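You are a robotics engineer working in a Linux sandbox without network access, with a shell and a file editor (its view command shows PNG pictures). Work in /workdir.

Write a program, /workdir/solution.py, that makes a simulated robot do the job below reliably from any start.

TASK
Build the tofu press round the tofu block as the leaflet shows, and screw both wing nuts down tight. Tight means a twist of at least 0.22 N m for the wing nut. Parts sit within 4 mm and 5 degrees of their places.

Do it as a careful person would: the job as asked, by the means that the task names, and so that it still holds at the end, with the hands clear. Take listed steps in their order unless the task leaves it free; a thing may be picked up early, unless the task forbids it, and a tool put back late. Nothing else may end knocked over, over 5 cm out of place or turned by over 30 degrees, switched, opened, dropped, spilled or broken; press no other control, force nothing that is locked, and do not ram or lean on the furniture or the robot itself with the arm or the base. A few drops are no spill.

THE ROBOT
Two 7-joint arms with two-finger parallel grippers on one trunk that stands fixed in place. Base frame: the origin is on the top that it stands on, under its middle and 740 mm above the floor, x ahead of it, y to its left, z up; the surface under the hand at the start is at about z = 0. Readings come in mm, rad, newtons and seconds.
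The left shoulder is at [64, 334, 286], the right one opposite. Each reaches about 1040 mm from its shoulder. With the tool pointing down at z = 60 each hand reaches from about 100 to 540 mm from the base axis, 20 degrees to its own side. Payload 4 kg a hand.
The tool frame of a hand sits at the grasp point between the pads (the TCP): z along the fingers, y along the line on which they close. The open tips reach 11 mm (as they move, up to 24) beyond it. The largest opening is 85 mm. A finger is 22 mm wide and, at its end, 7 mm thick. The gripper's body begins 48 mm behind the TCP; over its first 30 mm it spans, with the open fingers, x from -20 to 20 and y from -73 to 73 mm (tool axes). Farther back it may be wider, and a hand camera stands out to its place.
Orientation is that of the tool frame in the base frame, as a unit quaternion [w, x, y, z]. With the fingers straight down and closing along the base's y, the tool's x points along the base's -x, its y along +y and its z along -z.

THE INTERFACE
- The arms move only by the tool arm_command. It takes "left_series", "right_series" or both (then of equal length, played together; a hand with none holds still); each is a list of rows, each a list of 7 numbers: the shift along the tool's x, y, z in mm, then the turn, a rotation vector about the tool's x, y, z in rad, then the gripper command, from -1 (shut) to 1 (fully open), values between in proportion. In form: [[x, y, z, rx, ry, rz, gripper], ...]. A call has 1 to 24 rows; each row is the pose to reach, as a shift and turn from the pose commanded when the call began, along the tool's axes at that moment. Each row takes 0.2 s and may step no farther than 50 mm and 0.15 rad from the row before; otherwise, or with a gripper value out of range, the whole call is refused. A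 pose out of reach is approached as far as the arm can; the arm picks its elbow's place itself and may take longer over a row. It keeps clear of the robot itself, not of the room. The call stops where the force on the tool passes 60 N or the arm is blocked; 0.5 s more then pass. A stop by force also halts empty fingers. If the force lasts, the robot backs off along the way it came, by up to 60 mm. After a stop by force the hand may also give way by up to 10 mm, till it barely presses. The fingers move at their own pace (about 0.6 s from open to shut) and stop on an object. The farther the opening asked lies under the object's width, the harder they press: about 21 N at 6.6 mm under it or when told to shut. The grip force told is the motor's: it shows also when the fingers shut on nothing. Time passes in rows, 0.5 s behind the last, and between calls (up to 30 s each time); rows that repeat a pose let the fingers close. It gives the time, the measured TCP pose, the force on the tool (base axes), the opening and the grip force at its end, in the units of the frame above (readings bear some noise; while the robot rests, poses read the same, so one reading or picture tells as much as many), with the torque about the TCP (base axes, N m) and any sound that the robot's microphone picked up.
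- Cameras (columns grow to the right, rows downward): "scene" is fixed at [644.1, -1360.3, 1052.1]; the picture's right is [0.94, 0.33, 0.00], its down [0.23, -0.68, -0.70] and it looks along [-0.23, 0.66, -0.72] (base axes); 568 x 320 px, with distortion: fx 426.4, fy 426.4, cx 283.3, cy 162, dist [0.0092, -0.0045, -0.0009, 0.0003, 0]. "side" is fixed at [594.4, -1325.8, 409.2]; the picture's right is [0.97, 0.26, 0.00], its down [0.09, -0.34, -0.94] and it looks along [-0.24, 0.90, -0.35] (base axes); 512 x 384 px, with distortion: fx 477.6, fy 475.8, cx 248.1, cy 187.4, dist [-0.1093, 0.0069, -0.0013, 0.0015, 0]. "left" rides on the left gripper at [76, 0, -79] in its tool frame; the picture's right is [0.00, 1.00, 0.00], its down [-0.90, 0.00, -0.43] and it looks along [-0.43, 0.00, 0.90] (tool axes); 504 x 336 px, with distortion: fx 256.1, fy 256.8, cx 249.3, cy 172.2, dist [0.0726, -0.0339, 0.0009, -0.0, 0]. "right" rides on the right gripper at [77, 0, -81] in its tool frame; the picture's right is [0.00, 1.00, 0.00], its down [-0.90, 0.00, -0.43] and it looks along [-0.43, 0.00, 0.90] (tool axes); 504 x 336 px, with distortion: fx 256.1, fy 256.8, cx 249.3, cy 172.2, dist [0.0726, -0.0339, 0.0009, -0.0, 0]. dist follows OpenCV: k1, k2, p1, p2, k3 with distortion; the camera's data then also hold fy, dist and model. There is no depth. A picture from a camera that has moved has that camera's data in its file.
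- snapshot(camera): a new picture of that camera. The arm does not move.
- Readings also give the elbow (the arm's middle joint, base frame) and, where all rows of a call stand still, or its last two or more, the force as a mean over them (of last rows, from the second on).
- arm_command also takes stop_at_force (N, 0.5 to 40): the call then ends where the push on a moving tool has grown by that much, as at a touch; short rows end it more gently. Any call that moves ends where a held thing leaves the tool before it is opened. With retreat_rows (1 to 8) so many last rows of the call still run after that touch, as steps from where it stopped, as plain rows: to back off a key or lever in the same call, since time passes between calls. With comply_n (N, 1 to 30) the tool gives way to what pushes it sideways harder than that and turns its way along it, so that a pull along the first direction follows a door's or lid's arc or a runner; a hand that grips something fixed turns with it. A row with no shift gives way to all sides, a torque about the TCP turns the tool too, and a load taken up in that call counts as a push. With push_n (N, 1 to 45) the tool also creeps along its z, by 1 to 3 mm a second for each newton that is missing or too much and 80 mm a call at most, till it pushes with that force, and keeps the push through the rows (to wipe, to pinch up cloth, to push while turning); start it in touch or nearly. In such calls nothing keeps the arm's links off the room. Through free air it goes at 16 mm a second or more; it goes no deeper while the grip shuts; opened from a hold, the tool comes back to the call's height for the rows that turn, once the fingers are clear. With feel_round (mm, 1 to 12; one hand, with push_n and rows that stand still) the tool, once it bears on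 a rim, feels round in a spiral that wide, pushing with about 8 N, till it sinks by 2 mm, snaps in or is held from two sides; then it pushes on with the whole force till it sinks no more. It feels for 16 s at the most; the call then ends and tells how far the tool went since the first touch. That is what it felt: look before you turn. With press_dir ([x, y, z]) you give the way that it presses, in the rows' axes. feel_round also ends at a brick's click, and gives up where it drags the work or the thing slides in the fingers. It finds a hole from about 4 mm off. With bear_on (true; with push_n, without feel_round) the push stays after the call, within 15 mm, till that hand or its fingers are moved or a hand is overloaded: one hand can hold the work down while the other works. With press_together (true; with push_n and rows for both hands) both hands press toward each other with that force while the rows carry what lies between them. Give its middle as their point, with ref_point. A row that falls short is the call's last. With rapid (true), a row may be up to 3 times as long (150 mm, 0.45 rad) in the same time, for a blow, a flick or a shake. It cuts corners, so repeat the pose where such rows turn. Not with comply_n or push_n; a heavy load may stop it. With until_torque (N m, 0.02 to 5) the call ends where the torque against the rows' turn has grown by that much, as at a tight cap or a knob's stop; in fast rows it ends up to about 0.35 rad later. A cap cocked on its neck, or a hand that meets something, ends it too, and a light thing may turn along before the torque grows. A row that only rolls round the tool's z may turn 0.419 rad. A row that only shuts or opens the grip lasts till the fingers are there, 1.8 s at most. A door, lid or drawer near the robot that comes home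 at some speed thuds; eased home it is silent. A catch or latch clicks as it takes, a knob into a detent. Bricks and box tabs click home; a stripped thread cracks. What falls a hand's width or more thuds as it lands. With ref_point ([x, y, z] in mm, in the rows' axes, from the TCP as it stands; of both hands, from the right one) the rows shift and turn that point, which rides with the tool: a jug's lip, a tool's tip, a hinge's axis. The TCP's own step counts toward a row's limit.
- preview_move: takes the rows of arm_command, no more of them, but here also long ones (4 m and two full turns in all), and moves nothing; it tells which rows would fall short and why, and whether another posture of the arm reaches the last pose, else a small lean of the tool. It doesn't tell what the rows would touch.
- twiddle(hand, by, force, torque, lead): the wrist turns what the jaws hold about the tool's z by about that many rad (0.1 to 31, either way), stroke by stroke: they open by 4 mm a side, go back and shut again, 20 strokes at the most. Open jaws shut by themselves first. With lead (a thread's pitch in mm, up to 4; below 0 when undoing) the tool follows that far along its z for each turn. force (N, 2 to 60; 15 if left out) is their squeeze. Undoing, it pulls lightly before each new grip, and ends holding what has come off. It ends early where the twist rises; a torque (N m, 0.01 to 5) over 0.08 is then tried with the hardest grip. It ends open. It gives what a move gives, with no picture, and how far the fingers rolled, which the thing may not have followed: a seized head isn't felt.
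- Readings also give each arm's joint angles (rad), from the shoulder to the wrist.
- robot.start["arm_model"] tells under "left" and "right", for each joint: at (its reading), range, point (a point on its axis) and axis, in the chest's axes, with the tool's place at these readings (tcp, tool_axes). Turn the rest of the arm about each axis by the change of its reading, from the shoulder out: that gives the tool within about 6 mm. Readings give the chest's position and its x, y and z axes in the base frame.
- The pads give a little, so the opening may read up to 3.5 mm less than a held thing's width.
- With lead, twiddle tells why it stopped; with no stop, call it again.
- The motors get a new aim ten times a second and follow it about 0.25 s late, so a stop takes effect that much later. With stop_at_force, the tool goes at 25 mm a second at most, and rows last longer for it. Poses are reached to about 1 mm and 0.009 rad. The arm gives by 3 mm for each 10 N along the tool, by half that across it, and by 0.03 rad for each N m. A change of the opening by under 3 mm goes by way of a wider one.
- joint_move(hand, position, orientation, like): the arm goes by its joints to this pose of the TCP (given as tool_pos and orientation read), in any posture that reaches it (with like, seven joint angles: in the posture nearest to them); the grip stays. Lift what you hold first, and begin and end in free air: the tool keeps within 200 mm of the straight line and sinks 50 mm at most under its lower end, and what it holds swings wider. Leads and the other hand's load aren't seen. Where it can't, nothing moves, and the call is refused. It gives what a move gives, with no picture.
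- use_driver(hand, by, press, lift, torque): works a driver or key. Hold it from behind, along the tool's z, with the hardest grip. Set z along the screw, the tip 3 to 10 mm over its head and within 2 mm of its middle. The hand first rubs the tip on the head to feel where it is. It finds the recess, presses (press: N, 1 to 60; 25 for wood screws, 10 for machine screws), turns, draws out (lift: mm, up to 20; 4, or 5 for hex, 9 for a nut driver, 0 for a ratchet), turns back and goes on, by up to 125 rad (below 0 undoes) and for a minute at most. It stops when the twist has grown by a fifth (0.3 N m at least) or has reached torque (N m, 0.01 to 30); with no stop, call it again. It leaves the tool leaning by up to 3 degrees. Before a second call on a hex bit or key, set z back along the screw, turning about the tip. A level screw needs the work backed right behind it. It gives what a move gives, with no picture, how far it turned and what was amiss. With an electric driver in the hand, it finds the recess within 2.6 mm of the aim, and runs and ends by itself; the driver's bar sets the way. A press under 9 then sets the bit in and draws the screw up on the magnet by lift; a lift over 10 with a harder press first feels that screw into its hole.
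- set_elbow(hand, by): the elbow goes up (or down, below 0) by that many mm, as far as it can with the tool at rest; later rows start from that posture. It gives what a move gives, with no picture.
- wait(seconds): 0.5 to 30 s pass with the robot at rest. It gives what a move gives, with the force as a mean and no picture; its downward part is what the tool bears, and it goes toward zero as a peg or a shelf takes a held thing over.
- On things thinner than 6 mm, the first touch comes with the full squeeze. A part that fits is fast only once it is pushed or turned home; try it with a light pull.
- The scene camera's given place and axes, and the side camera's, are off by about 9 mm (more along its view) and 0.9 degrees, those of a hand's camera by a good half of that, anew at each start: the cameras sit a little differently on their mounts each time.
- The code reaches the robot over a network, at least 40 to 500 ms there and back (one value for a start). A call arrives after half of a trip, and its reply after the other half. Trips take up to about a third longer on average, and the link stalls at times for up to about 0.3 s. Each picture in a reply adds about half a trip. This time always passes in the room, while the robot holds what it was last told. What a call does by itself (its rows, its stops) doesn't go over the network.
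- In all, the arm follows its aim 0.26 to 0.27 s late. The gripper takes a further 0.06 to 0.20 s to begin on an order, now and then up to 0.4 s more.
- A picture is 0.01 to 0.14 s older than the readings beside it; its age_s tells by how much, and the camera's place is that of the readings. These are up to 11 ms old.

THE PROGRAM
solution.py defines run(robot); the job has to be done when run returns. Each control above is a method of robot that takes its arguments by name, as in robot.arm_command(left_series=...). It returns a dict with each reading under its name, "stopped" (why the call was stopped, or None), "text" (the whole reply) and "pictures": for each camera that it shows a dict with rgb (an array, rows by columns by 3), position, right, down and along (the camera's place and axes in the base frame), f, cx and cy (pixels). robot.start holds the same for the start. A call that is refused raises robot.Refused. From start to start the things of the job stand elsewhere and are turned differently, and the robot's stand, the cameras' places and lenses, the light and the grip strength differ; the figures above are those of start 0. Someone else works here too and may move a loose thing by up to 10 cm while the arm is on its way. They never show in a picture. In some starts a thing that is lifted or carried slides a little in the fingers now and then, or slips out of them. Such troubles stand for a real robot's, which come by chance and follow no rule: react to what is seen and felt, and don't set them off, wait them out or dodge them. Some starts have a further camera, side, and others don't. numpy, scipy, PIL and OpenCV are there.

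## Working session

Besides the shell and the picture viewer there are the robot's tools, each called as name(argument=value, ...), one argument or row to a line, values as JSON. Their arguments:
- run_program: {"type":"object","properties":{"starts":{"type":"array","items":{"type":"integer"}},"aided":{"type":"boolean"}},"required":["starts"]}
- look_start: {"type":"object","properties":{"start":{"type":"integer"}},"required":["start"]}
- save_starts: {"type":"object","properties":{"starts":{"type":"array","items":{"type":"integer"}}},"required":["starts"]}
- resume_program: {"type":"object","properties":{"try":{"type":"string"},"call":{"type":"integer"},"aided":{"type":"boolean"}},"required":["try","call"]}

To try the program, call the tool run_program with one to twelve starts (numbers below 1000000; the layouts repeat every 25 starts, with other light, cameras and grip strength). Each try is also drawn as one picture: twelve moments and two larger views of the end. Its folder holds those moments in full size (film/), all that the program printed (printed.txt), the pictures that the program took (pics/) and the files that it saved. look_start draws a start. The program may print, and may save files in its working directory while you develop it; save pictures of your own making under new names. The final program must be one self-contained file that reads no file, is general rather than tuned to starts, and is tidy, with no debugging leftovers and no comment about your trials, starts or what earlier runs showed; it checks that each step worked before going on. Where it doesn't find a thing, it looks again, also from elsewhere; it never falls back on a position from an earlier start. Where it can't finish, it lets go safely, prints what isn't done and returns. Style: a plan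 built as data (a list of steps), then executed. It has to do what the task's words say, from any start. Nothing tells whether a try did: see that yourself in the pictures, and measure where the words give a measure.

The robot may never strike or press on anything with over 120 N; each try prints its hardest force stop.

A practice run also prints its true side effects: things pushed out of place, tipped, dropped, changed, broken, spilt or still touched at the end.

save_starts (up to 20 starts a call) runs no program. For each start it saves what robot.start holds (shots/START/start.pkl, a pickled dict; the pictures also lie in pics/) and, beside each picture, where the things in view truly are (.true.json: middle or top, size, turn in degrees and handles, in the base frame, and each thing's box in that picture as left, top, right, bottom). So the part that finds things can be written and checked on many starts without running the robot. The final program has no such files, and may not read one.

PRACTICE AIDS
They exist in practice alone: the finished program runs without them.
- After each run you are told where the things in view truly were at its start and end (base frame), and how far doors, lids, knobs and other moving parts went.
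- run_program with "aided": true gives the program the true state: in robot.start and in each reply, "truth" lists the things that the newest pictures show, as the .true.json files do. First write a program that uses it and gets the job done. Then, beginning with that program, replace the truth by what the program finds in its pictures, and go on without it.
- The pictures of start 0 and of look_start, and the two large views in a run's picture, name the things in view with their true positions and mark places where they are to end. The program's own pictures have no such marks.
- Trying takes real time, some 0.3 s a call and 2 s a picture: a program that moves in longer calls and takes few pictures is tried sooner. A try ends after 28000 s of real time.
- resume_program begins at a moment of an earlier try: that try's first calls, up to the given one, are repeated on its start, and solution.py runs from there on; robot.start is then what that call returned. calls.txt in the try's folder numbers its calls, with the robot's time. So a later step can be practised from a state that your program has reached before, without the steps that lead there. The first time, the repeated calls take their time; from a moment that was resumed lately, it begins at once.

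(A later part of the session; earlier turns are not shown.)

```bash
cd /workdir && cat src/a_geometry.py src/b_vision.py
```

```text
"""Build the tofu press round the tofu block and screw its wing nuts down.

Lengths are in mm and angles in rad; poses are 4 x 4 matrices in the robot's
base frame. A part's own frame sits in the middle of its underside, z up, with
y across the faces that the fingers hold.
"""
from collections import Counter, namedtuple
from contextlib import suppress
from functools import cached_property, lru_cache
from itertools import permutations, product

import cv2
import numpy as np
from scipy.optimize import least_squares
from scipy.spatial.distance import cdist
from scipy.spatial.transform import Rotation


class Trouble(Exception):
    """Something did not go as planned."""


# ---------------------------------------------------------------- geometry

def turn(vector):
    return cv2.Rodrigues(np.asarray(vector, float))[0]


def turn_of(matrix):
    return Rotation.from_matrix(matrix[:3, :3]).as_rotvec()


def motion(shift=(0, 0, 0), rotation=(0, 0, 0)):
    pose = np.eye(4)
    pose[:3, :3], pose[:3, 3] = turn(rotation), shift
    return pose


def frame(x=0.0, y=0.0, z=0.0, yaw=0.0):
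    return motion((x, y, z), (0, 0, yaw))


def inverse(pose):
    return np.linalg.inv(pose)


def apply(pose, points):
    return np.asarray(points, float) @ pose[:3, :3].T + pose[:3, 3]


def raised(pose, height):
    return frame(z=height) @ pose


def yaw_of(pose):
    return np.arctan2(pose[1, 0], pose[0, 0])


def tilt_of(pose):
    return np.arccos(np.clip(pose[2, 2], -1, 1))


def levelled(pose):
    return frame(*pose[:3, 3], yaw_of(pose))


def wrap(angle, period=2 * np.pi):
    return (angle + period / 2) % period - period / 2


def norm(vectors):
    return np.linalg.norm(vectors, axis=-1)


def apart(pose, other):
    return norm(pose[:2, 3] - other[:2, 3])


def distance(pose, other):
    """How far two poses are apart, a turn counted as at the end of a 60 mm lever."""
    step = inverse(pose) @ other
    return np.hypot(norm(step[:3, 3]), 60 * norm(cv2.Rodrigues(step[:3, :3])[0].ravel()))


def between(pose, other, share):
    step = inverse(pose) @ other
    return pose @ motion(share * step[:3, 3], share * cv2.Rodrigues(step[:3, :3])[0].ravel())


def block(length, width, bottom, top, x=0.0, y=0.0):
    return (x - length / 2, y - width / 2, bottom, x + length / 2, y + width / 2, top)


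def corners_of(box, grow=0.0):
    return np.array(list(product(*zip(box[:3] - grow, box[3:] + grow))))


def skin(boxes, spacing):
    """Points on the faces of boxes, as spheres (x, y, z, radius) without size."""
    points = []
    for box in boxes:
        axes = [np.linspace(a, b, int(np.ceil((b - a) / spacing)) + 1) for a, b in zip(box[:3], box[3:])]
        grid = np.stack(np.meshgrid(*axes), -1).reshape(-1, 3)
        points.append(grid[(np.isclose(grid, box[:3]) | np.isclose(grid, box[3:])).any(1)])
    return np.pad(np.vstack(points), ((0, 0), (0, 1)))


def placed(pose, spheres):
    return np.column_stack([apply(pose, spheres[:, :3]), spheres[:, 3]])


def clearance(spheres, bodies, enough):
    """The smallest gap between spheres and bodies, counted up to `enough`."""
    gap, centres, radii = enough, spheres[:, :3].T.copy(), spheres[:, 3].copy()
    low, high = (centres - radii).min(1), (centres + radii).max(1)
    for body in bodies:
        corners = apply(body.pose, body.model.corners)
        if max((corners.min(0) - high).max(), (low - corners.max(0)).max()) < gap:
            local = body.pose[:3, :3].T @ (centres - body.pose[:3, 3:])
            near = beyond(body.model.bounds, local).max(0) - radii < gap
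            if near.any():
                outside = beyond(body.model.boxes, local[:, near])
                gaps = np.sqrt((np.maximum(outside, 0) ** 2).sum(1)) + np.minimum(outside.max(1), 0)
                gap = min(gap, (gaps - radii[near]).min())
    return gap


def beyond(boxes, columns):
    """How far points, given as columns, lie outside boxes along each axis."""
    return np.maximum(boxes[..., :3, None] - columns, columns - boxes[..., 3:, None])


def last_hit(points, eye, pose, boxes, grow=0.0):
    """The share of the way from each point to the eye at which it leaves the last of the boxes, or zero."""
    start = ((points - pose[:3, 3]) @ pose[:3, :3]).T
    ray = ((eye - pose[:3, 3]) @ pose[:3, :3])[:, None] - start + 1e-9
    near, far = (boxes[:, :3, None] - grow - start) / ray, (boxes[:, 3:, None] + grow - start) / ray
    enter, leave = np.minimum(near, far).max(1), np.minimum(np.maximum(near, far).min(1), 1)
    return (leave * (np.maximum(enter, 0) < leave)).max(0)


def hidden(points, eye, pose, boxes, grow=0.0):
    """Which of the points the boxes hide from the eye."""
    return last_hit(points, eye, pose, boxes, grow) > 0


# ------------------------------------------------------------------- parts

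BEVEL = 0.15            # rounded edges show this far inside a part's size
EDGE_SPACING = 3.0
ROD_X, ROD_TOP, BAR_TOP = 99.0, 142.0, 130.0
RING_Z, WING_TOP = 12.2, 21.0


def line(a, b, spacing=EDGE_SPACING):
    """Samples (point, direction) along an edge."""
    a, b = np.array(a, float), np.array(b, float)
    count = max(min(9, int(norm(b - a)) - 1), int(norm(b - a) / spacing) - 1)
    steps = np.arange(1, count + 1)[:, None] / (count + 1)
    return np.hstack([a + steps * (b - a), np.tile((b - a) / norm(b - a), (count, 1))])


def outline(corners, spacing=EDGE_SPACING):
    return [line(a, b, spacing) for a, b in zip(corners, np.roll(corners, -1, 0))]


def rectangle(length, width, z, x=0.0, y=0.0):
    signs = ((-1, -1), (1, -1), (1, 1), (-1, 1))
    return outline([(x + i * length / 2, y + j * width / 2, z) for i, j in signs])


def circle(radius, z, x=0.0, y=0.0, count=14):
    angle = np.arange(count) * 2 * np.pi / count
    cos, sin, zero = np.cos(angle), np.sin(angle), np.zeros(count)
    return [np.column_stack([x + radius * cos, y + radius * sin, z + zero, -sin, cos, zero])]


def prism(half_profile, width, bevel=BEVEL):
    """Edges of a square-cornered plate; its (x, z) profile is mirrored about x = 0."""
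    profile = np.array(half_profile + [(-x, z) for x, z in half_profile[::-1]], float)
    heading = np.sign(np.roll(profile, -1, 0) - np.roll(profile, 1, 0))
    profile += bevel * heading[:, ::-1] * (-1, 1)
    front, back = ([(x, side * (width / 2 - bevel), z) for x, z in profile] for side in (-1, 1))
    return outline(front) + outline(back) + [line(a, b) for a, b in zip(front, back)]


def slab(length, width, bottom, top, bevel=BEVEL):
    return prism([(length / 2, bottom), (length / 2, top)], width, bevel)


class Model:
    """The shape of a thing: boxes that fill it and the edges that a camera sees."""

    def __init__(self, name, boxes, edges=()):
        self.name = name
        self.boxes = np.array(boxes, float)
        self.edges = np.vstack([np.zeros((0, 6)), *edges])
        self.bounds = np.append(self.boxes[:, :3].min(0), self.boxes[:, 3:].max(0))
        self.corners = corners_of(self.bounds)
        self.height = self.bounds[5]

    @lru_cache(None)
    def spheres(self, spacing):
        return skin(self.boxes, spacing)


class Body:
    """A thing, where it is and what rides on it."""

    def __init__(self, model, pose):
        self.model, self.pose, self.load = model, pose, []
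        self.lost = False           # if so, the pose tells only where it was last

    @property
    def shape(self):
        """The model that a camera goes by."""
        return NUT_ALL_ROUND if self.model is NUT and tilt_of(self.pose) > 0.4 else self.model

    def move(self, pose):
        for part in self.load:
            part.pose = pose @ inverse(self.pose) @ part.pose
        self.pose = pose

    def middle(self):
        return apply(self.pose, (0, 0, min(self.model.height / 2, 40)))


BASE = Model(
    "press base",
    [block(240, 136, 0, 22)]
    + [box for x in (-ROD_X, ROD_X) for box in (block(8, 8, 0, ROD_TOP, x), block(17, 17, 0, 114, x))],
    slab(240, 136, 0, 22) + rectangle(165.8, 13.6, 21.85, y=36) + rectangle(165.8, 13.6, 21.85, y=-36))
DRAIN = Model(
    "drain board", [block(108, 57, 0, 16)],
    slab(108, 57, 0, 16, 0.1) + circle(4.5, 16, 35) + circle(4.5, 16, -35)
    + [circle(2, 16, x, y, 6)[0] for x, y in product((-20, 0, 20), (-16, 0, 16))])
TOFU = Model("tofu block", [block(102, 52, 1.2, 34.4)], slab(102, 52, 1.2, 34.4))
LONG = Model(
    "long side board",
    [block(164, 12, 0, 40), block(108.8, 12, 0, 74), block(14.4, 12, 0, 74, 74.8), block(14.4, 12, 0, 74, -74.8)],
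    prism([(82, 0), (82, 74), (67.6, 74), (67.6, 40), (54.4, 40), (54.4, 74)], 12))
SHORT = Model(
    "short end board",
    [block(116, 12, 34, 68), block(58.8, 12, 0, 68), block(15.4, 12, 0, 68, 50.3), block(15.4, 12, 0, 68, -50.3)],
    prism([(29.4, 0), (29.4, 34), (42.6, 34), (42.6, 0), (58, 0), (58, 68)], 12))
LID = Model(
    "pressing lid", [block(108, 58, 0, 12), block(72, 22, 10, 40)],
    slab(108, 58, 0, 12, 0.4) + slab(72, 22, 11.6, 40, 0.4))
BAR = Model(
    "cross bar", [block(234, 30, 0, 16)],
    slab(234, 30, 0, 16, 0.15) + circle(4.75, 16, ROD_X) + circle(4.75, 16, -ROD_X))
NUT = Model(
    "wing nut", [block(17, 17, 0, 12), block(3.2, 8, 0, WING_TOP, y=19), block(3.2, 8, 0, WING_TOP, y=-19)],
    circle(7.8, RING_Z, count=26) + circle(4.3, RING_Z, count=18)
    + rectangle(3.2, 7, WING_TOP, y=19) + rectangle(3.2, 7, WING_TOP, y=-19))
WING = ((8.8, 2.5), (15.5, 5.5), (23, 14), (22.5, WING_TOP), (15.5, WING_TOP), (7.8, RING_Z))
NUT_ALL_ROUND = Model(
    "wing nut", [block(14, 14, 0, 12)] + [box for way in (-1, 1) for box in (
        block(3.2, 8, 5, 14, y=12 * way), block(3.2, 8, 9, 17, y=15 * way), block(3.2, 8, 13, WING_TOP, y=18.8 * way))],
    circle(7.8, RING_Z, count=26) + circle(4.3, RING_Z) + circle(9.3, 0, count=26) + circle(4.3, 0)
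    + [edge for x, way in product((-1.6, 1.6), (-1, 1)) for edge in outline([(x, way * y, z) for y, z in WING])])
STAND = Model(
    "board stand",
    [block(184, 184, 0, 6), block(9, 184, 0, 16, 87.5), block(9, 184, 0, 16, -87.5)]
    + [block(184, width, 0, 16, y=y) for width, y in ((13, -85.5), (34, -48), (34, 0), (34, 48), (13, 85.5))],
    slab(184, 184, 0, 16) + [edge for y in (-72, -24, 24, 72) for edge in rectangle(166.4, 14.2, 16, y=y)])
STAND_SLOTS = ((SHORT, frame(y=-72, z=6)), (SHORT, frame(y=-24, z=6)),
               (LONG, frame(y=24, z=6)), (LONG, frame(y=72, z=6)))
LEAFLET_SHEET = np.array([(-210, -96.5, 0), (210, -96.5, 0), (210, 38, 265), (-210, 38, 265)], float)
LEAFLET = Model(
    "leaflet", [(-210, -96.5 + 134.5 * i / 18, 0, 210, 96.5, 265 * (i + 1) / 18) for i in range(18)],
    outline(LEAFLET_SHEET, 8.0))
SAUCER = Model("saucer", [block(150, 4, 0, 10, y=y) for y in (-46, 46)] + [block(4, 96, 0, 10, x) for x in (-73, 73)])
WALL = Model("wall", [(-3000, 0, -100, 3000, 500, 3000)])
TABLE = Model("table", [block(6000, 6000, -100, 0)])
TRUNK = Model("trunk", [block(96, 96, 0, 110), (-110, -40, 60, 60, 40, 125), block(50, 50, 0, 450), block(50, 50, 450, 1400)])
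PEDESTAL = Model("arm's foot", [block(96, 60, 0, 290), block(60, 96, 0, 290), block(80, 80, 0, 290)])


# -------------------------------------------------------------------- hand

FULL_OPENING = 85.0
FINGERS_DOWN = motion(rotation=(np.pi, 0, 0))
HAND_BODY = [block(76, 56, -150, -100), block(56, 84, -150, -100), (-60, -20, -132, -30, 20, -86),
             (35, -12, -135, 70, 12, -100), (64, -24, -125, 104, 24, -78), (35, -48, -200, 88, 48, -140)]


def tip_reach(opening):
    """How far the finger tips stand beyond the TCP."""
    return np.sqrt(57.5 ** 2 - (opening / 2 - 5.7) ** 2) - 33.2


@lru_cache(None)
def finger_boxes(opening):
    pad, tip = opening / 2, tip_reach(opening)
    crank = 0.8 * (1 - opening / FULL_OPENING) - 0.12
    knuckle = np.array([pad + 25.5, tip - 51])
    elbow = np.array([30.6 + 31.7 * np.cos(crank), 31.7 * np.sin(crank) - 83.5])
    finger = [(-11, pad, tip - 38, 11, pad + 7.5, tip), (-10, pad, tip - 42, 10, pad + 13.5, tip - 6),
              (-19.5, pad + 1, tip - 58, 19.5, pad + 14, tip - 38), (-14, pad + 1, tip - 58, 14, pad + 32, tip - 44)]
    for share in (0.25, 0.5, 0.75, 1.0):
        y, z = knuckle + share * (elbow - knuckle)
        finger.append(block(29, 17, z - 8, z + 8, y=y))
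        y, z = (1 - share) * np.array([pad + 7.5, tip - 44.5]) + share * np.array([13.2, -77.5])
        finger.append(block(39, 14, z - 8, z + 8, y=y))
    mirrored = [(x0, -y1, z0, x1, -y0, z1) for x0, y0, z0, x1, y1, z1 in finger]
    return np.array(finger + mirrored + [block(40, 84, -100, -62), block(32, 50, -100, -48)])


@lru_cache(None)
def hand_spheres(opening, spacing):
    return np.vstack([skin(finger_boxes(opening), spacing), skin(HAND_BODY, spacing + 2)])


# ---------------------------------------------------------------- pictures

ON_TABLE = (30, 30, 1e-3, 1e-6, 1e-6, 0.5)      # how freely a fit may shift and turn a body
MOUNT_PLAY = (8, 8, 8, 0.012, 0.012, 0.012)
UNSURE_VIEW = (30, 30, 8, 0.01, 0.01, 0.5)
TABLE_TONES = (-0.32, 0.02, 4.6)
LATTICE = np.array(list(product(np.linspace(0, 1, 9), np.linspace(0, 1, 5), np.linspace(0, 1, 17))))


class Mount:
    """The correction from a camera's given place to its true one."""

    def __init__(self):
        self.correction, self.known = np.eye(4), False


class Picture:
    """A camera's picture with its lens and place; for a hand camera also the tool's state."""

    def __init__(self, data, mount, tool=None, opening=None):
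        self.mount, self.tool, self.opening = mount, tool, opening
        self.rgb = np.asarray(data["rgb"], np.float32)
        self.light = (self.rgb / 200) ** 2.2
        self.focal = np.array([data["f"], data.get("fy", data["f"])])
        self.centre = np.array([data["cx"], data["cy"]])
        self.lens = np.array(data.get("dist", np.zeros(5)), float)
        self.given = camera_pose(data)

    @property
    def pose(self):
        return self.given @ self.mount.correction

    def project(self, points):
        """The pixels of points; those out of the lens's range come out far off the picture."""
        local = apply(inverse(self.pose), points)
        depth = np.maximum(local[..., 2], 1e-3)
        x, y = np.clip(local[..., 0] / depth, -2, 2), np.clip(local[..., 1] / depth, -2, 2)
        k1, k2, p1, p2, k3 = self.lens
        r = np.minimum(x * x + y * y, 1.7)
        gain = 1 + r * (k1 + r * (k2 + r * k3))
        bent = np.stack([x * gain + 2 * p1 * x * y + p2 * (r + 2 * x * x),
                         y * gain + 2 * p2 * x * y + p1 * (r + 2 * y * y)], -1)
        return bent * self.focal + self.centre

    def rays(self):
        """Per pixel, the direction in which it looks, in the camera's frame."""
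        bent = (np.dstack(np.indices(self.rgb.shape[:2])[::-1]) - self.centre) / self.focal
        flat = cv2.undistortPoints(bent.reshape(-1, 1, 2), np.eye(3), self.lens).reshape(bent.shape)
        rays = np.dstack([flat, np.ones(flat.shape[:2])])
        return rays / norm(rays)[..., None]

    @cached_property
    def tones(self):
        """Per pixel, against the table top: how much redder, how much yellower and how much brighter it is."""
        red, green, blue = np.log(cv2.GaussianBlur(self.rgb, (0, 0), 0.7) + 6).transpose(2, 0, 1)
        tones = np.dstack([red - green, green - blue, green])
        lit = tones[green > np.median(green) - 0.6]
        table = lit[lit[:, 0] < min(np.percentile(lit[:, 0], 4) + 0.1, -0.05)]
        return tones - np.float32(np.median(table, 0) if len(table) > 1000 else TABLE_TONES)

    @cached_property
    def tabletop(self):
        """Per pixel, from 0 to 1, how much it looks like the bare table."""
        return np.clip(1.5 - 5 * self.tones[..., 0], 0, 1)

    def covered(self, pose, boxes, grow=0.0):
        """A mask of the pixels that boxes cover."""
        mask = np.zeros(self.rgb.shape[:2], np.uint8)
        for box in boxes:
            pixels = self.project(apply(pose, box[:3] - grow + LATTICE * (box[3:] - box[:3] + 2 * grow)))
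            pixels = pixels[(np.abs(pixels - self.centre) < self.focal * (1.25, 0.95)).all(1)]
            if len(pixels):
                cv2.fillConvexPoly(mask, cv2.convexHull(np.rint(8 * pixels).astype(np.int32)), 1, shift=3)
        return mask

    @cached_property
    def unblocked(self):
        """A mask of the pixels that the hand's own fingers leave free."""
        mask = np.pad(np.ones(np.subtract(self.rgb.shape[:2], 8), np.uint8), 4)
        if self.tool is not None:
            fingers = [box for box in finger_boxes(round(self.opening)) if box[5] > -55]
            mask &= 1 - self.covered(self.tool, fingers, 0.5 if self.mount.known else 9.0)
        return mask

    def edges_of(self, body, others):
        """The body's edge samples that show clear of each other, with their pixels and normals."""
        edges, eye = body.shape.edges, self.pose[:3, 3]
        points = apply(body.pose, edges[:, :3])
        pixels = self.project(points)
        along = self.project(apply(body.pose, edges[:, :3] + edges[:, 3:])) - pixels
        scale = norm(along) + 1e-9
        keep = (sample(self.unblocked, pixels, cv2.INTER_NEAREST) > 0) & (scale * norm(points - eye) > 60)
        for other in {body, *others}:
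            if other.model is not LEAFLET or other is not body:
                keep[keep] = ~hidden(points[keep], eye, other.pose, other.shape.boxes, -0.45 if other is body else -0.1)
        edges, pixels, scale, along = edges[keep], pixels[keep], scale[keep], (along / scale[:, None])[keep]
        normals = along[:, ::-1] * (1, -1)
        across = np.abs(normals @ pixels.T - (normals * pixels).sum(1)[:, None])
        beside = np.abs(along @ pixels.T - (along * pixels).sum(1)[:, None])
        offset = edges[:, None, :3] - edges[None, :, :3]
        distinct = norm(np.cross(offset, edges[:, None, 3:])) > 2.5
        twins = (across < 2.2) & (beside < 1 + 0.6 * EDGE_SPACING * scale[:, None]) & (np.abs(along @ along.T) > 0.97)
        return edges[:, :3], pixels, normals, ~(twins & distinct).any(1)

    def contrast(self, pixels, normals, offsets):
        """How steeply the light changes at offsets along the normals, and how strong that looks there."""
        centres = pixels[:, None] + normals[:, None] * offsets[:, None]
        step, side = 0.75 * normals[:, None], normals[:, None, ::-1] * (1, -1)
        ahead, behind = (sum(sample(self.light, centres + way * step + k * side, cv2.INTER_CUBIC) for k in (-1, 0, 1)) / 3
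                         for way in (1, -1))
        steepness = norm(ahead - behind)
        return steepness, 64 * steepness / np.maximum((ahead + behind).mean(2) / 2, 0.0063) ** 0.77

    def slopes(self, pose, points, normals):
        """How far edge pixels move along their normals as a frame that carries them, and as the camera, moves."""
        relative, points = inverse(self.pose) @ pose, apply(inverse(pose), points)
        local = apply(relative, points)
        pull = normals * self.focal / local[:, 2:]
        pull = np.column_stack([pull, -(pull * local[:, :2]).sum(1) / local[:, 2]])
        own = pull @ relative[:3, :3]
        return np.hstack([own, np.cross(points, own)]), -np.hstack([pull, np.cross(local, pull)])

    def nearest_edges(self, pixels, normals, reach):
        """For each pixel the offset of the likeliest edge within reach, and whether there is one."""
        offsets = np.arange(-reach - 0.25, reach + 0.3, 0.25)
        steepness, strength = self.contrast(pixels, normals, offsets)
        before, middle, after = steepness[:, :-2], steepness[:, 1:-1], steepness[:, 2:]
        merit = strength[:, 1:-1] * ((middle > before) & (middle >= after)) * np.exp(-(offsets[1:-1] / reach) ** 2)
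        best = np.arange(len(pixels)), merit.argmax(1)
        fine = 0.125 * (before - after)[best] / np.minimum((before - 2 * middle + after)[best], -1e-9)
        return offsets[1:-1][best[1]] + np.clip(fine, -0.25, 0.25), merit[best] > 7


def camera_pose(data):
    axes = np.column_stack([data["right"], data["down"], data["along"]])
    return motion(data["position"], turn_of(axes))


def sample(image, pixels, method=cv2.INTER_LINEAR):
    shape = pixels.shape[:-1] + image.shape[2:]
    if pixels.size == 0:
        return np.zeros(shape, image.dtype)
    grid = pixels.reshape(len(pixels), -1, 2).astype(np.float32)
    return cv2.remap(image, grid, None, method).reshape(shape)


def sightings(pictures, body, others):
    """For each picture, the edges that it should show of a body and its load; the points in the base frame."""
    for picture, part in product(pictures, [body, *body.load]):
        points, *rest = picture.edges_of(part, [body, *body.load, *others])
        if len(points):
            yield picture, apply(part.pose, points), *rest


def snap(pictures, body, others, reach, swing):
    """Shift and turn a body on the table to where its edges show best."""
    origin = levelled(body.pose)
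    shifts = np.linspace(-reach, reach, 21)
    moves = np.array(list(product(shifts, shifts, np.linspace(-swing, swing, 13))), np.float32)
    offsets = np.arange(-40, 40.1)
    merit = np.zeros(len(moves))
    for picture, points, pixels, normals, _ in sightings(pictures, body, others):
        slopes = picture.slopes(origin, points, normals)[0][:, (0, 1, 5)].astype(np.float32)
        spread = max(0.5, 0.05 * reach * np.median(norm(slopes[:, :2])))
        strength = cv2.GaussianBlur(np.minimum(picture.contrast(pixels, normals, offsets)[1], 45), (9, 1), spread)
        filled = sum(picture.covered(other.pose, other.model.boxes) for other in {body, *body.load, *others})
        ahead, behind = (sample(filled, pixels + way * normals, cv2.INTER_NEAREST) > 0 for way in (3, -3))
        bare = sample(picture.tabletop - 0.5, pixels[:, None] + normals[:, None] * offsets[:, None])
        border = cv2.filter2D(bare, -1, np.sign(np.arange(-10, 11.0))[None])
        strength += 4 * border * (1.0 * behind - ahead)[:, None]
        strength = cv2.resize(strength, (243, len(points)), interpolation=cv2.INTER_CUBIC)
        index = np.clip(3 * slopes @ moves.T + 121.5, 0, 242).astype(np.intp)
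        merit += np.take_along_axis(strength, index, 1).sum(0)
    if merit.any():
        x, y, yaw = moves[np.argmax(merit * (1 - 0.02 * norm(moves / (reach, reach, swing))))]
        body.move(origin @ frame(x, y, 0, yaw) @ inverse(origin) @ body.pose)


def fit(pictures, bodies, others, play=ON_TABLE, pivot=None, mount=None, reaches=(3, 2, 1.5)):
    """Refine the poses of bodies, and a camera's mount if given, from the edges in pictures.

    `play` is how far each body may be off in the six ways to move about `pivot`, a frame within its own
    that is level unless given.
    """
    pivots = [inverse(body.pose) @ levelled(body.pose) if pivot is None else pivot for body in bodies]
    stiffness = 1 / np.array(list(play) * len(bodies) + list(MOUNT_PLAY)) ** 2
    moved = np.zeros(len(stiffness))
    for reach in reaches:
        rows, misses, trust = [], [], []
        for index, body in enumerate(bodies):
            for picture, points, pixels, normals, clear in sightings(pictures, body, [*bodies, *others]):
                offsets, found = picture.nearest_edges(pixels, normals, reach)
                of_body, of_camera = picture.slopes(body.pose @ pivots[index], points, normals)
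                row = np.zeros((len(points), len(moved)))
                row[:, 6 * index:6 * index + 6] = of_body
                row[:, -6:] = of_camera * (picture.mount is mount)
                rows.append(row)
                misses.append(offsets)
                trust.append(found * np.where(clear, 1, 0.1))
        if not rows:
            return
        rows, misses, trust, step = np.vstack(rows), np.concatenate(misses), np.concatenate(trust), 0 * moved
        for scale in np.geomspace(reach, max(0.3, reach / 6), 8):
            weighted = rows.T * trust / (1 + ((misses - rows @ step) / scale) ** 2)
            step = np.linalg.solve(weighted @ rows + np.diag(stiffness), weighted @ misses - stiffness * moved)
        moved += step
        for body, pivot, move in zip(bodies, pivots, step.reshape(-1, 6)):
            body.move(body.pose @ pivot @ motion(move[:3], move[3:]) @ inverse(pivot))
        if mount is not None:
            mount.correction = mount.correction @ motion(step[-6:-3], step[-3:])


def support(pictures, body, others):
    """The share of a body's visible edges that show where they should, long and cross edges counting alike."""
    hits, totals = np.zeros(2), np.zeros(2)
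    for picture, points, pixels, normals, clear in sightings(pictures, body, others):
        offsets, found = picture.nearest_edges(pixels, normals, 3.0)
        slack = 0.6 + 0.3 * picture.focal[0] / norm(points - picture.pose[:3, 3])
        crosswise = np.abs(normals @ np.linalg.eigh(normals.T @ normals)[1][:, 1]) < 0.6
        hits += np.bincount(crosswise, found & (np.abs(offsets) < slack + ~clear), 2)
        totals += np.bincount(crosswise, minlength=2)
    weights = np.minimum(totals, 0.15 * totals.sum())
    return weights @ (hits / np.maximum(totals, 8)) / max(weights.sum(), 1)


def calibrate(pictures, bodies, others):
    """Find a camera's mount from its pictures of the same bodies, led by the first of them."""
    mount, lead, start = pictures[0].mount, bodies[0], bodies[0].pose
    seen = []
    for picture in pictures:
        snap([picture], lead, others, 30, 0.08)
        fit([picture], [lead], others, UNSURE_VIEW, reaches=(5, 4, 3, 2))
        marks, pixels, *_ = picture.edges_of(lead, others)
        if len(marks) > 150 and support([picture], lead, others) > 0.5:
            seen.append((picture, marks[::8], pixels[::8]))
        lead.move(start)
    if not seen:
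        raise Trouble(f"no picture shows the {lead.model.name} clearly")

    def misses(values):
        mount.correction = motion(values[:3], values[3:6])
        lead.move(start @ frame(*values[6:8], 0, values[8]))
        offsets = np.vstack([picture.project(apply(lead.pose, marks)) - pixels for picture, marks, pixels in seen])
        return np.append(0.3 * offsets, values[:6] / MOUNT_PLAY)

    misses(least_squares(misses, np.zeros(9), x_scale=(*MOUNT_PLAY, 8, 8, 0.02), loss="soft_l1").x)
    mount.known = True
    for body in bodies[1:]:
        snap(pictures, body, others, 20, 0.1)
    fit(pictures, bodies, others, mount=mount, reaches=(3, 2, 1.5, 1.5))
```

```bash
cd /workdir && cat src/c_finding.py src/d_arm.py
```

```text
# ----------------------------------------------------------------- finding

# The tones of each stuff against the table top, and their spread.
DARK_WOOD = ((0.66, 0.21, -0.45), (0.13, 0.13, 0.5))
PALE_WOOD = ((0.55, 0.31, 0.0), (0.1, 0.09, 0.45))
RED_WOOD = ((0.66, 0.3, -0.35), (0.09, 0.12, 0.6))
ANY_WOOD = ((0.62, 0.27, -0.25), (0.15, 0.17, 0.7))
CURD = ((0.37, 0.07, 0.4), (0.07, 0.05, 0.35))
WHITE = ((0.37, 0.03, 0.2), (0.09, 0.07, 0.5))
GLAZE = ((0.19, -0.1, 0.0), (0.07, 0.055, 0.5))
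NOT_TABLE, METAL = "not table", "metal"
CELL = 4.0
DEBUG = []  #D

Patch = namedtuple("Patch", "stuff z points weight")


def patch(stuff, z, length, width, x=0.0, y=0.0, weight=1.0):
    """A level rectangle that should show a stuff or, with a weight below zero, should not."""
    axes = [np.linspace(middle - size / 2, middle + size / 2, int(size / 2) + 2) for middle, size in ((x, length), (y, width))]
    return [Patch(stuff, z, np.array(list(product(*axes))), weight)]


def border(stuff, z, length, width, weight=-1.0, breadth=8):
    sides = [(length, breadth, 0, width / 2), (breadth, width, length / 2, 0)]
    return [patch(stuff, z, a, b, way * x, way * y, weight / 4)[0] for a, b, x, y in sides for way in (-1, 1)]


LOOKS = {
    BASE: patch(DARK_WOOD, 16, 225, 120) + border(DARK_WOOD, 16, 275, 170),
    STAND: patch(ANY_WOOD, 50, 100, 150, weight=0.5) + border(WHITE, 16, 174, 174, 0.3, 4)
    + border(NOT_TABLE, 16, 168, 168, 0.7) + border(NOT_TABLE, 16, 215, 215, -0.8),
    LEAFLET: [patch(NOT_TABLE, z, 24, 4, way * x, z / 1.97 - 96.5, sign / 4)[0]
              for z, way, (x, sign) in product((45, 130), (-1, 1), ((192, 1), (228, -1)))]
    + patch(WHITE, 45, 60, 20, -8, -74, 0.3) + patch(ANY_WOOD, 45, 105, 20, 102, -74, 0.4)
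    + patch(NOT_TABLE, 0, 400, 16, y=-110, weight=-0.4),
    BAR: patch(DARK_WOOD, 12, 222, 20) + border(DARK_WOOD, 12, 262, 60),
    LID: patch(DARK_WOOD, 36, 62, 14, weight=0.5) + border(PALE_WOOD, 10, 96, 46, 0.6, 4) + border(ANY_WOOD, 10, 135, 90, -0.9),
    DRAIN: patch(PALE_WOOD, 12, 98, 47) + border(ANY_WOOD, 12, 135, 85),
    TOFU: patch(CURD, 36, 92, 42) + border(CURD, 36, 130, 80),
    SAUCER: border(GLAZE, 6, 135, 82, 1.5) + border(GLAZE, 6, 175, 125, -0.7),
    NUT: patch(METAL, 9, 12, 12, weight=0.7) + patch(METAL, 15, 2, 8, y=17, weight=0.25)
    + patch(METAL, 15, 2, 8, y=-17, weight=0.25) + border(METAL, 9, 50, 70, -0.8),
}


def likeness(picture, stuff):
    """Per pixel, from 0 to 1, how much it looks like a stuff."""
    if stuff == NOT_TABLE:
        return 1 - picture.tabletop
    if stuff == METAL:
        redder, _, brighter = picture.tones.transpose(2, 0, 1)
        around = cv2.medianBlur(np.clip(64 * brighter + 128, 0, 255).astype(np.uint8), 51) / np.float32(64) - 2
        return np.clip(np.abs(brighter - around) / 0.35 + redder / 0.3 - 0.1, 0, 1) * (redder < 0.48)
    return 1 / (1 + (norm((picture.tones - np.float32(stuff[0])) / np.float32(stuff[1])) / 1.5) ** 4)


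def plan_view(pictures, masks, stuff, grid):
    """At each point of a grid, from -0.5 to 0.5, how much the pictures show a stuff there."""
    total, weights = 0, 0.05
    for picture, mask in zip(pictures, masks):
        pixels = picture.project(grid)
        weight = sample(mask, pixels, cv2.INTER_NEAREST) * (700 / norm(grid - picture.pose[:3, 3])) ** 3
        total, weights = total + weight * (sample(likeness(picture, stuff), pixels) - 0.5), weights + weight
    return np.float32(total / weights)


def grid_round(centre, radius, cell=CELL):
    steps = np.arange(-radius, radius + 1, cell)
    return np.stack(np.meshgrid(centre[0] + steps, centre[1] + steps, 0.0), -1)[:, :, 0]


def candidates(pictures, model, others, centre, radius):
    """Rough poses, best first, at which the pictures show the colours of a model."""
    grid, looks = grid_round(centre, radius), LOOKS[model]
    masks = [picture.unblocked & (sum(picture.covered(body.pose, body.model.boxes, 2) for body in others) == 0)
             for picture in pictures]
    layers = {(stuff, z): plan_view(pictures, masks, stuff, grid + (0, 0, z)) for stuff, z in {p[:2] for p in looks}}
    half = int(max(norm(p.points).max() for p in looks) / CELL) + 1
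    yaws = np.arange(0, 2 if model is LEAFLET else 1, 1 / 30) * np.pi
    scores = np.zeros((len(yaws), *grid.shape[:2]), np.float32)
    for (score, yaw), (key, layer) in product(zip(scores, yaws), layers.items()):
        kernel = np.zeros((2 * half + 1, 2 * half + 1), np.float32)
        for points, weight in (p[2:] for p in looks if p[:2] == key):
            columns, rows = np.rint(points @ frame(yaw=yaw)[:2, :2].T / CELL).astype(int).T + half
            np.add.at(kernel, (rows, columns), weight / len(points))
        score += cv2.filter2D(layer, -1, kernel, borderType=cv2.BORDER_CONSTANT)
    best = scores.max(0)
    enough = max(0.3, 0.7 * best.max())
    while best.max() > enough:
        row, column = np.unravel_index(best.argmax(), best.shape)
        yield best.max(), frame(*grid[row, column], yaws[scores[:, row, column].argmax()])
        best[norm(grid - grid[row, column]) < 30] = 0


def settle(pictures, body, others):
    """Bring a roughly placed body to where its edges show. Tells how well they do."""
    def clarity(picture):
        return len(picture.edges_of(body, others)[0]) / norm(picture.pose[:3, 3] - body.pose[:3, 3])

    known = pictures[0].mount.known
    views = sorted(pictures, key=clarity)[-3 if known else -1:]
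    snap(views, body, others, 10 if known and body.model is not LEAFLET else 25, 0.4 if body.model is NUT else 0.1)
    height = body.pose[2, 3]
    fit(views, [body], others, ON_TABLE if known else UNSURE_VIEW)
    seen = support(views, body, others)
    if not known:
        body.move(frame(*body.pose[:2, 3], height, yaw_of(body.pose)))
    return seen


def find(pictures, model, others, centre, radius):
    """The body that the pictures show within a radius of a point, or None."""
    found = []
    for (score, pose), _ in zip(candidates(pictures, model, others, centre, radius), range(3)):
        on_saucer = any(other.model is SAUCER and apart(other.pose, pose) < 45 for other in others)
        for quarter in range(4 if model is STAND else 1):
            body = Body(model, pose @ frame(z=4 * on_saucer, yaw=quarter * np.pi / 2))
            if model is STAND:
                body.load = [Body(board, body.pose @ slot) for board, slot in STAND_SLOTS]
            seen = settle(pictures, body, others) if len(model.edges) else 0.9
            DEBUG.append((round(float(score), 2), round(float(seen), 2), body.pose))  #D
            if seen > 0.5 and seen + score > (1.55 if model is NUT else 1.3):
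                found.append((seen + score, body))
    return max(found, key=lambda entry: entry[0])[1] if found else None


def best_fit(pictures, body, others, guesses, play, pivot=None):
    """Fit a body from several guesses, the likeliest first, and keep the best outcome. Tells how well that shows."""
    outcomes = []
    for guess in guesses:
        body.move(guess)
        fit(pictures, [body], others, play, pivot, reaches=(5, 3, 2, 1.5))
        outcomes.append((support(pictures, body, others) - 0.03 * bool(outcomes), body.pose))
        if outcomes[-1][0] > 0.95:
            break
    seen, pose = max(outcomes, key=lambda outcome: outcome[0])
    body.move(pose)
    return seen


# ------------------------------------------------------------ fallen parts

STUFFS = {DRAIN: PALE_WOOD, TOFU: CURD, LONG: PALE_WOOD, SHORT: RED_WOOD, LID: ANY_WOOD, BAR: DARK_WOOD,
          NUT_ALL_ROUND: METAL}
HEADINGS = 12           # classes that the edges in a picture are sorted into
ANY_WAY = (8, 8, 8, 0.15, 0.15, 0.15)


@lru_cache(None)
def probes(model):
    """About a model's middle: points within it, samples of its edges, and which of those show from each octant."""
    shuffled, middle = np.random.default_rng(0).permutation, np.array([0, 0, model.height / 2, 0, 0, 0])
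    inner, edges = shuffled(skin(model.boxes + np.repeat((1.5, -1.5), 3), 6.0))[:40, :3], shuffled(model.edges)[:120]
    unseen = [hidden(edges[:, :3], eye, np.eye(4), model.boxes, -0.45) for eye in product((-1e4, 1e4), repeat=3)]
    return inner - middle[:3], edges - middle, ~np.array(unseen)


class Clues:
    """The colours and edges in a picture that the known bodies do not account for."""

    def __init__(self, picture, model, others):
        self.picture, self.model, self.eye = picture, model, picture.pose[:3, 3]
        ends, shape = apply(picture.pose, 1500 * picture.rays()), picture.rgb.shape[:2]
        self.depth, owner, known = 1500.0 * picture.unblocked, np.full(shape, -1), np.zeros(shape, np.uint8)
        for index, body in enumerate(others):
            area = np.nonzero(picture.covered(body.pose, body.model.boxes, 3) | (body.model is TABLE))
            depth = np.full(shape, np.inf)
            depth[area] = 1500 * (1 - last_hit(ends[area], self.eye, body.pose, body.model.boxes))
            owner[depth < self.depth], self.depth = index, np.minimum(depth, self.depth)
            _, pixels, normals, _ = picture.edges_of(body, others)
            dashes = pixels[:, None] + 0.5 + normals[:, None, ::-1] * ((2, -2), (-2, 2))
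            cv2.polylines(known, list(np.int32(dashes)), False, 1, 2)
        alike, usual = likeness(picture, STUFFS[model]), np.zeros(shape, np.float32)
        for index in np.unique(owner):
            usual[owner == index] = 1 if others[index].model is LEAFLET else np.median(alike[owner == index])
        self.colour = np.minimum(2 * alike - 1, np.maximum(1 - 2 * cv2.dilate(usual, np.ones((5, 5))), 0))
        light = cv2.GaussianBlur(np.log(picture.rgb + 15), (0, 0), 0.8)
        slopes = np.array([cv2.Sobel(light, cv2.CV_32F, *order, scale=100) for order in ((1, 0), (0, 1))])
        slopes = np.take_along_axis(slopes, np.hypot(*slopes).argmax(2)[None, ..., None], 3)[..., 0]
        blank = (cv2.Canny(*np.int16(slopes), 14, 30, L2gradient=True) == 0) | (known > 0)
        askew = (wrap(np.arctan2(slopes[0], -slopes[1]) - k * np.pi / HEADINGS, np.pi) for k in range(HEADINGS))
        self.gaps = np.array([cv2.distanceTransform(np.uint8(blank | (abs(angle) > 0.3)), cv2.DIST_L2, 3) for angle in askew])

    def spot(self, places, turns, points):
        """For points of a part at many poses: their pixels, the row and column of each, and whether they are in view."""
        points = points @ turns.transpose(0, 2, 1) + places[:, None]
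        pixels = self.picture.project(points)
        cell = tuple(np.clip(pixels[..., 1 - axis] + 0.5, 0, size - 1).astype(np.intp)
                     for axis, size in enumerate(self.depth.shape))
        return pixels, cell, norm(points - self.eye) < self.depth[cell] + 4

    def merit(self, places, turns, slack, stride=1):
        """How well a part at each of many poses would account for the clues, its edges within `slack` pixels."""
        inner, edges, showing = probes(self.model)
        _, cell, seen = self.spot(places, turns, inner[::stride])
        colour = (self.colour[cell] * seen).mean(1)
        pixels, cell, seen = self.spot(places, turns, edges[::stride, :3])
        along = self.spot(places, turns, edges[::stride, :3] + edges[::stride, 3:])[0] - pixels
        heading = np.rint(np.arctan2(along[..., 1], along[..., 0]) * HEADINGS / np.pi).astype(np.intp) % HEADINGS
        octant = (np.einsum("ni,nij->nj", self.eye - places, turns) > 0) @ (4, 2, 1)
        nearness = 1 / (1 + (self.gaps[(heading, *cell)] / slack) ** 2)
        return 0.35 * colour + ((nearness - 0.2) * seen * showing[octant, ::stride]).mean(1)


def scatter(dice, model, others, centre, radius):
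    """Random middles and orientations of a part that has come to rest within a radius of a point."""
    count = 700 * radius
    quarters = np.column_stack([4 * dice.random(count), dice.choice((-1, 0, 1), count, p=(0.04, 0.92, 0.04)),
                                dice.choice((0, 0, 1, 2, 3), count)])
    askew = dice.normal(0, (0, 0.25, 0.4), (count, 3)) * (dice.random((count, 3)) < (0, 0.25, 0.5))
    turns = Rotation.from_euler("ZXY" if model is NUT_ALL_ROUND else "ZYX", quarters * np.pi / 2 + askew).as_matrix()
    way = radius * dice.random(count) ** 0.8 * np.exp(2j * np.pi * dice.random(count))
    places = np.column_stack([centre[0] + way.real, centre[1] + way.imag, np.zeros(count)])
    inner, edges, _ = probes(model)
    feet = (places + np.einsum("nij,nj->ni", turns, dice.choice(inner, count))) * (1, 1, 0)
    tops = [1e5 * last_hit(feet, (0, 0, 1e5), body.pose, body.model.boxes) for body in others if body.model.height < 200]
    places[:, 2] = np.max(tops, 0) - (turns[:, 2] @ edges[:, :3].T).min(1)
    return places, turns


def jostle(dice, model, hints, count=4000):
    """Random middles and orientations of a part that lies at one of some poses, or rests a little above it."""
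    poses, spread = dice.choice(hints, count), dice.random((count, 1))
    shifts, swings = spread * dice.normal((0, 0, 20), (5, 5, 12), (count, 3)), spread * dice.normal(0, 0.15, (count, 3))
    turns = poses[:, :3, :3] @ Rotation.from_rotvec(swings).as_matrix()
    return poses[:, :3] @ (0, 0, model.height / 2, 1) + shifts, turns


def find_fallen(pictures, model, others, centre, radius, hints):
    """The pose at which the pictures show a part, however it lies, round a point or near a hinted pose; or None."""
    def merits_of(places, turns):
        batches = (slice(start, start + 400) for start in range(0, len(places), 400))
        return np.hstack([np.mean([clue.merit(places[b], turns[b], slack, stride) for clue in clues], 0) for b in batches])

    dice, model = np.random.default_rng(0), NUT_ALL_ROUND if model is NUT else model
    clues = [Clues(picture, model, others) for picture in pictures]
    places, turns = map(np.concatenate, zip(scatter(dice, model, others, centre, radius), jostle(dice, model, hints)))
    size = model.bounds[3:] - model.bounds[:3]
    levers = np.sqrt(size @ size - size ** 2) / 2.4
    for keep, slack, stride in ((2500, 7, 4), (500, 5, 3), (100, 3, 1), (30, 1.5, 1)):
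        merits, tally, best = merits_of(places, turns), Counter(), []
        kinds = np.rint(np.column_stack([places / min(25, norm(size) / 5), 0.9 * turns[:, :, 2]])) @ dice.random(6)
        for index in np.argsort(-merits):
            tally[kinds[index]] += 1
            if len(best) < keep and tally[kinds[index]] <= 1 + keep // 120:
                best.append(index)
        places, turns, merits = places[best], turns[best], merits[best]
        for _ in range(int(1000 / keep ** 0.5)):
            steps = dice.standard_t(2, (2, len(best), 3)) * (dice.random((2, len(best), 3)) < 0.4) * 0.8 * slack
            swings, hinges = Rotation.from_rotvec(steps[1] / levers), dice.choice(probes(model)[1], len(best))[:, :3]
            flips = np.where(dice.random((len(best), 1, 1)) < 0.12, (1, -1, -1), 1)
            shifts = np.einsum("nij,nj->ni", turns, steps[0] + hinges - swings.apply(hinges))
            tried = places + shifts, turns @ swings.as_matrix() * flips
            gained = merits_of(*tried)
            better = gained > merits
            places[better], turns[better], merits[better] = tried[0][better], tried[1][better], gained[better]
    found, middle = [], frame(z=model.height / 2)
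    for pose in hints + [motion(places[k], turn_of(turns[k])) @ inverse(middle) for k in np.argsort(-merits)[:10]]:
        body = Body(model, pose)
        fit(pictures, [body], others, ANY_WAY, middle, reaches=(4, 3, 2, 1.5))
        merit, seen = merits_of(body.middle()[None], body.pose[None, :3, :3])[0], support(pictures, body, others)
        found.append((2 * merit + seen, seen, body.pose))
    score, seen, pose = max(found, key=lambda entry: entry[0])
    note("NOTE fallen", model.name, show(pose)[:3], round(np.degrees(tilt_of(pose))), round(score, 2), round(seen, 2))  #D
    return pose if score > 1.15 and seen > 0.66 else None


# -------------------------------------------------------------------- arms

LINK_RADIUS = 52.0
GIVE = 0.3              # mm that the arm yields for each newton


class Chain:
    """The kinematics of one arm."""

    def __init__(self, model, chest):
        self.range = np.array(model["range"], float)
        self.points = apply(chest, model["point"])
        self.axes = np.array(model["axis"]) @ chest[:3, :3].T
        self.axes /= norm(self.axes)[:, None]
        self.tool = chest @ motion(model["tcp"], turn_of(np.array(model["tool_axes"]).T))
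        self.points, self.axes, self.tool = self.forward(-np.array(model["at"]))
        self.shoulder = np.append(self.points[0, :2], self.points[1, 2])
        self.upper, self.lower, self.hand = np.diff([*self.points[(1, 3, 5), 2], self.tool[2, 3]])
        self.senses = np.where(np.arange(7) % 2, 1, np.sign(self.axes[:, 2]))

    def forward(self, angles):
        """A point on each joint, each joint's axis and the tool's pose."""
        rotation, shift, points, axes = np.eye(3), np.zeros(3), [], []
        for point, axis, angle in zip(self.points, self.axes, angles):
            points.append(rotation @ point + shift)
            axes.append(rotation @ axis)
            rotation = rotation @ turn(axis * angle)
            shift = points[-1] - rotation @ point
        pose = np.eye(4)
        pose[:3, :3], pose[:3, 3] = rotation, shift
        return np.array(points), np.array(axes), pose @ self.tool

    def solve(self, pose, margin=0.05):
        """The joint angles that reach a pose with the elbow up, or None."""
        wrist = pose[:3, 3] - self.hand * pose[:3, 2] - self.shoulder
        span = norm(wrist)
        cosine = (span ** 2 - self.upper ** 2 - self.lower ** 2) / (2 * self.upper * self.lower)
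        if not -0.9 < cosine < 0.965 or norm(wrist[:2]) < 120:
            return None
        heading, bend = np.arctan2(wrist[1], wrist[0]), np.arccos(cosine)
        lean = np.arccos(wrist[2] / span) - np.arctan2(self.lower * np.sin(bend), self.upper + self.lower * cosine)
        hand = (turn((0, 0, heading)) @ turn((0, lean + bend, 0))).T @ pose[:3, :3] @ self.tool[:3, :3].T
        angles = self.senses * (heading, lean, 0, bend, np.arctan2(hand[1, 2], hand[0, 2]),
                                np.arccos(np.clip(hand[2, 2], -1, 1)), np.arctan2(hand[2, 1], -hand[2, 0]))
        if angles[5] < 0.25 or abs(angles[4]) > 1.9:
            return None
        free = [0, 1, 3, 4, 5, 6]
        for _ in range(2):
            points, axes, tool = self.forward(angles)
            slopes = np.hstack([np.cross(axes, tool[:3, 3] - points), axes]).T
            miss = np.append(pose[:3, 3] - tool[:3, 3], cv2.Rodrigues(pose[:3, :3] @ tool[:3, :3].T)[0])
            angles[free] += np.linalg.solve(slopes[:, free], miss)
        angles = wrap(angles)
        inside = (angles > self.range[:, 0] + margin) & (angles < self.range[:, 1] - margin)
        return angles if inside.all() else None


class Arm:
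    """One arm: its readings, its plain moves, its fingers and its camera."""

    def __init__(self, robot, side):
        self.robot, self.side = robot, side
        chest = motion(robot.start["chest position"], turn_of(np.array(robot.start["chest axes"]).T))
        self.chain = Chain(robot.start["arm_model"][side], chest)
        self.mount = Mount()
        self.held = self.grip = None        # the body in the fingers, and its pose in the tool frame
        self.clasp = 0.0                    # the opening at which the fingers closed on it
        self.read(robot.start)
        self.aim, self.width = self.pose, FULL_OPENING
        self.camera = inverse(self.pose) @ camera_pose(robot.start["pictures"][side])

    def read(self, reply):
        def reading(name):
            return np.array(reply[f"{self.side}_{name}"], float)

        self.pose = motion(reading("tool_pos"), Rotation.from_quat(np.roll(reading("orientation"), -1)).as_rotvec())
        self.angles, self.opening = reading("joint angles"), float(reading("opening"))
        self.force, self.moment = reading("contact_force"), reading("moment")
        self.stopped = reply["stopped"]
        if self.stopped and "as was asked" not in self.stopped and "amount asked" not in self.stopped or "sound" in reply["text"]:  #D
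            note("  !!", self.stopped, [l for l in reply["text"].split("\n") if "sound" in l], self.force)  #D
        if self.held:
            self.held.pose = self.pose @ self.grip
            if self.opening < (self.clasp + self.width) / 2:
                body, self.held, self.aim = self.held, None, self.pose
                body.lost = True
                raise Trouble(f"the {body.model.name} slipped out of the fingers")

    def send(self, control, **arguments):
        try:
            self.read(control(**arguments))
        except self.robot.Refused as refusal:
            raise Trouble(f"the {self.side} arm refused a move: {refusal}") from refusal

    def picture(self):
        data = self.robot.snapshot(camera=self.side)["pictures"][self.side]
        return Picture(data, self.mount, self.pose, self.opening)

    def links(self, angles):
        """Spheres that stand for the links between shoulder and hand."""
        points, _, tool = self.chain.forward(angles)
        joints = [(2 * points[1] + points[3]) / 3, *points[3:6], apply(tool, (0, 0, -175))]
        centres = np.vstack([np.linspace(a, b, 5) for a, b in zip(joints, joints[1:])])
        return np.column_stack([centres, np.full(len(centres), LINK_RADIUS)])

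    def spheres(self, angles, spacing=16.0):
        """Spheres that stand for the links, the hand and what it holds."""
        tool = self.chain.forward(angles)[2]
        parts = [self.links(angles), placed(tool, hand_spheres(round(self.opening), spacing))]
        if self.held:
            parts.append(placed(tool @ self.grip, self.held.model.spheres(spacing)))
        return np.vstack(parts)

    def play(self, poses, **options):
        """Run one call through tool poses. Tells whether it ran to its end."""
        steps = [inverse(self.aim) @ pose for pose in poses]
        grip = float(2 * self.width / FULL_OPENING - 1)
        rows = [[*step[:3, 3].tolist(), *turn_of(step).tolist(), grip] for step in steps]
        self.send(self.robot.arm_command, **{f"{self.side}_series": rows}, **options)
        if not self.stopped:
            crept = self.pose[2, 3] - GIVE * self.force[2] - poses[-1][2, 3]
            self.aim = raised(poses[-1], crept if "push_n" in options else 0)
        elif "row's line" in str(self.stopped):
            way = [between(a, b, share) for a, b in zip([self.aim, *poses], poses) for share in np.linspace(0, 1, 30)]
            self.aim = min(way, key=lambda pose: distance(pose, self.pose))
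        else:
            self.aim = self.pose
        if distance(self.aim, self.pose) > 6:
            self.aim = self.pose
        return not self.stopped

    def line(self, goal, stride=20.0, **options):
        """Move straight to a pose, by at most `stride` a row."""
        step = inverse(self.aim) @ goal
        count = int(max(norm(step[:3, 3]) / stride, norm(turn_of(step)) / 0.1)) + 1
        poses = [between(self.aim, goal, k / count) for k in range(1, count + 1)]
        return all(self.play(poses[k:k + 24], **options) for k in range(0, count, 24))

    def press(self, poses, force, **options):
        """Go through poses while pushing straight down."""
        return self.play(poses, push_n=force, press_dir=(-self.aim[2, :3]).tolist(), **options)

    def fingers(self, width):
        self.width = np.clip(width, 0, FULL_OPENING)
        self.play([self.aim] * 2)

    def roll(self, angle, **options):
        """Turn about the tool's own axis."""
        count = min(24, int(abs(angle) / 0.15) + 1)
        return self.play([self.aim @ frame(yaw=angle * (row + 1) / count) for row in range(count)], **options)

    def swing(self, angles):
        """Go by the joints to a posture."""
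        goal = self.chain.forward(angles)[2]
        orientation = np.roll(Rotation.from_matrix(goal[:3, :3]).as_quat(), 1)
        self.send(self.robot.joint_move, hand=self.side, position=goal[:3, 3].tolist(),
                  orientation=orientation.tolist(), like=angles.tolist())
        self.aim = self.pose if self.stopped else goal
        if self.stopped:
            raise Trouble(f"the {self.side} arm was stopped: {self.stopped}")
```

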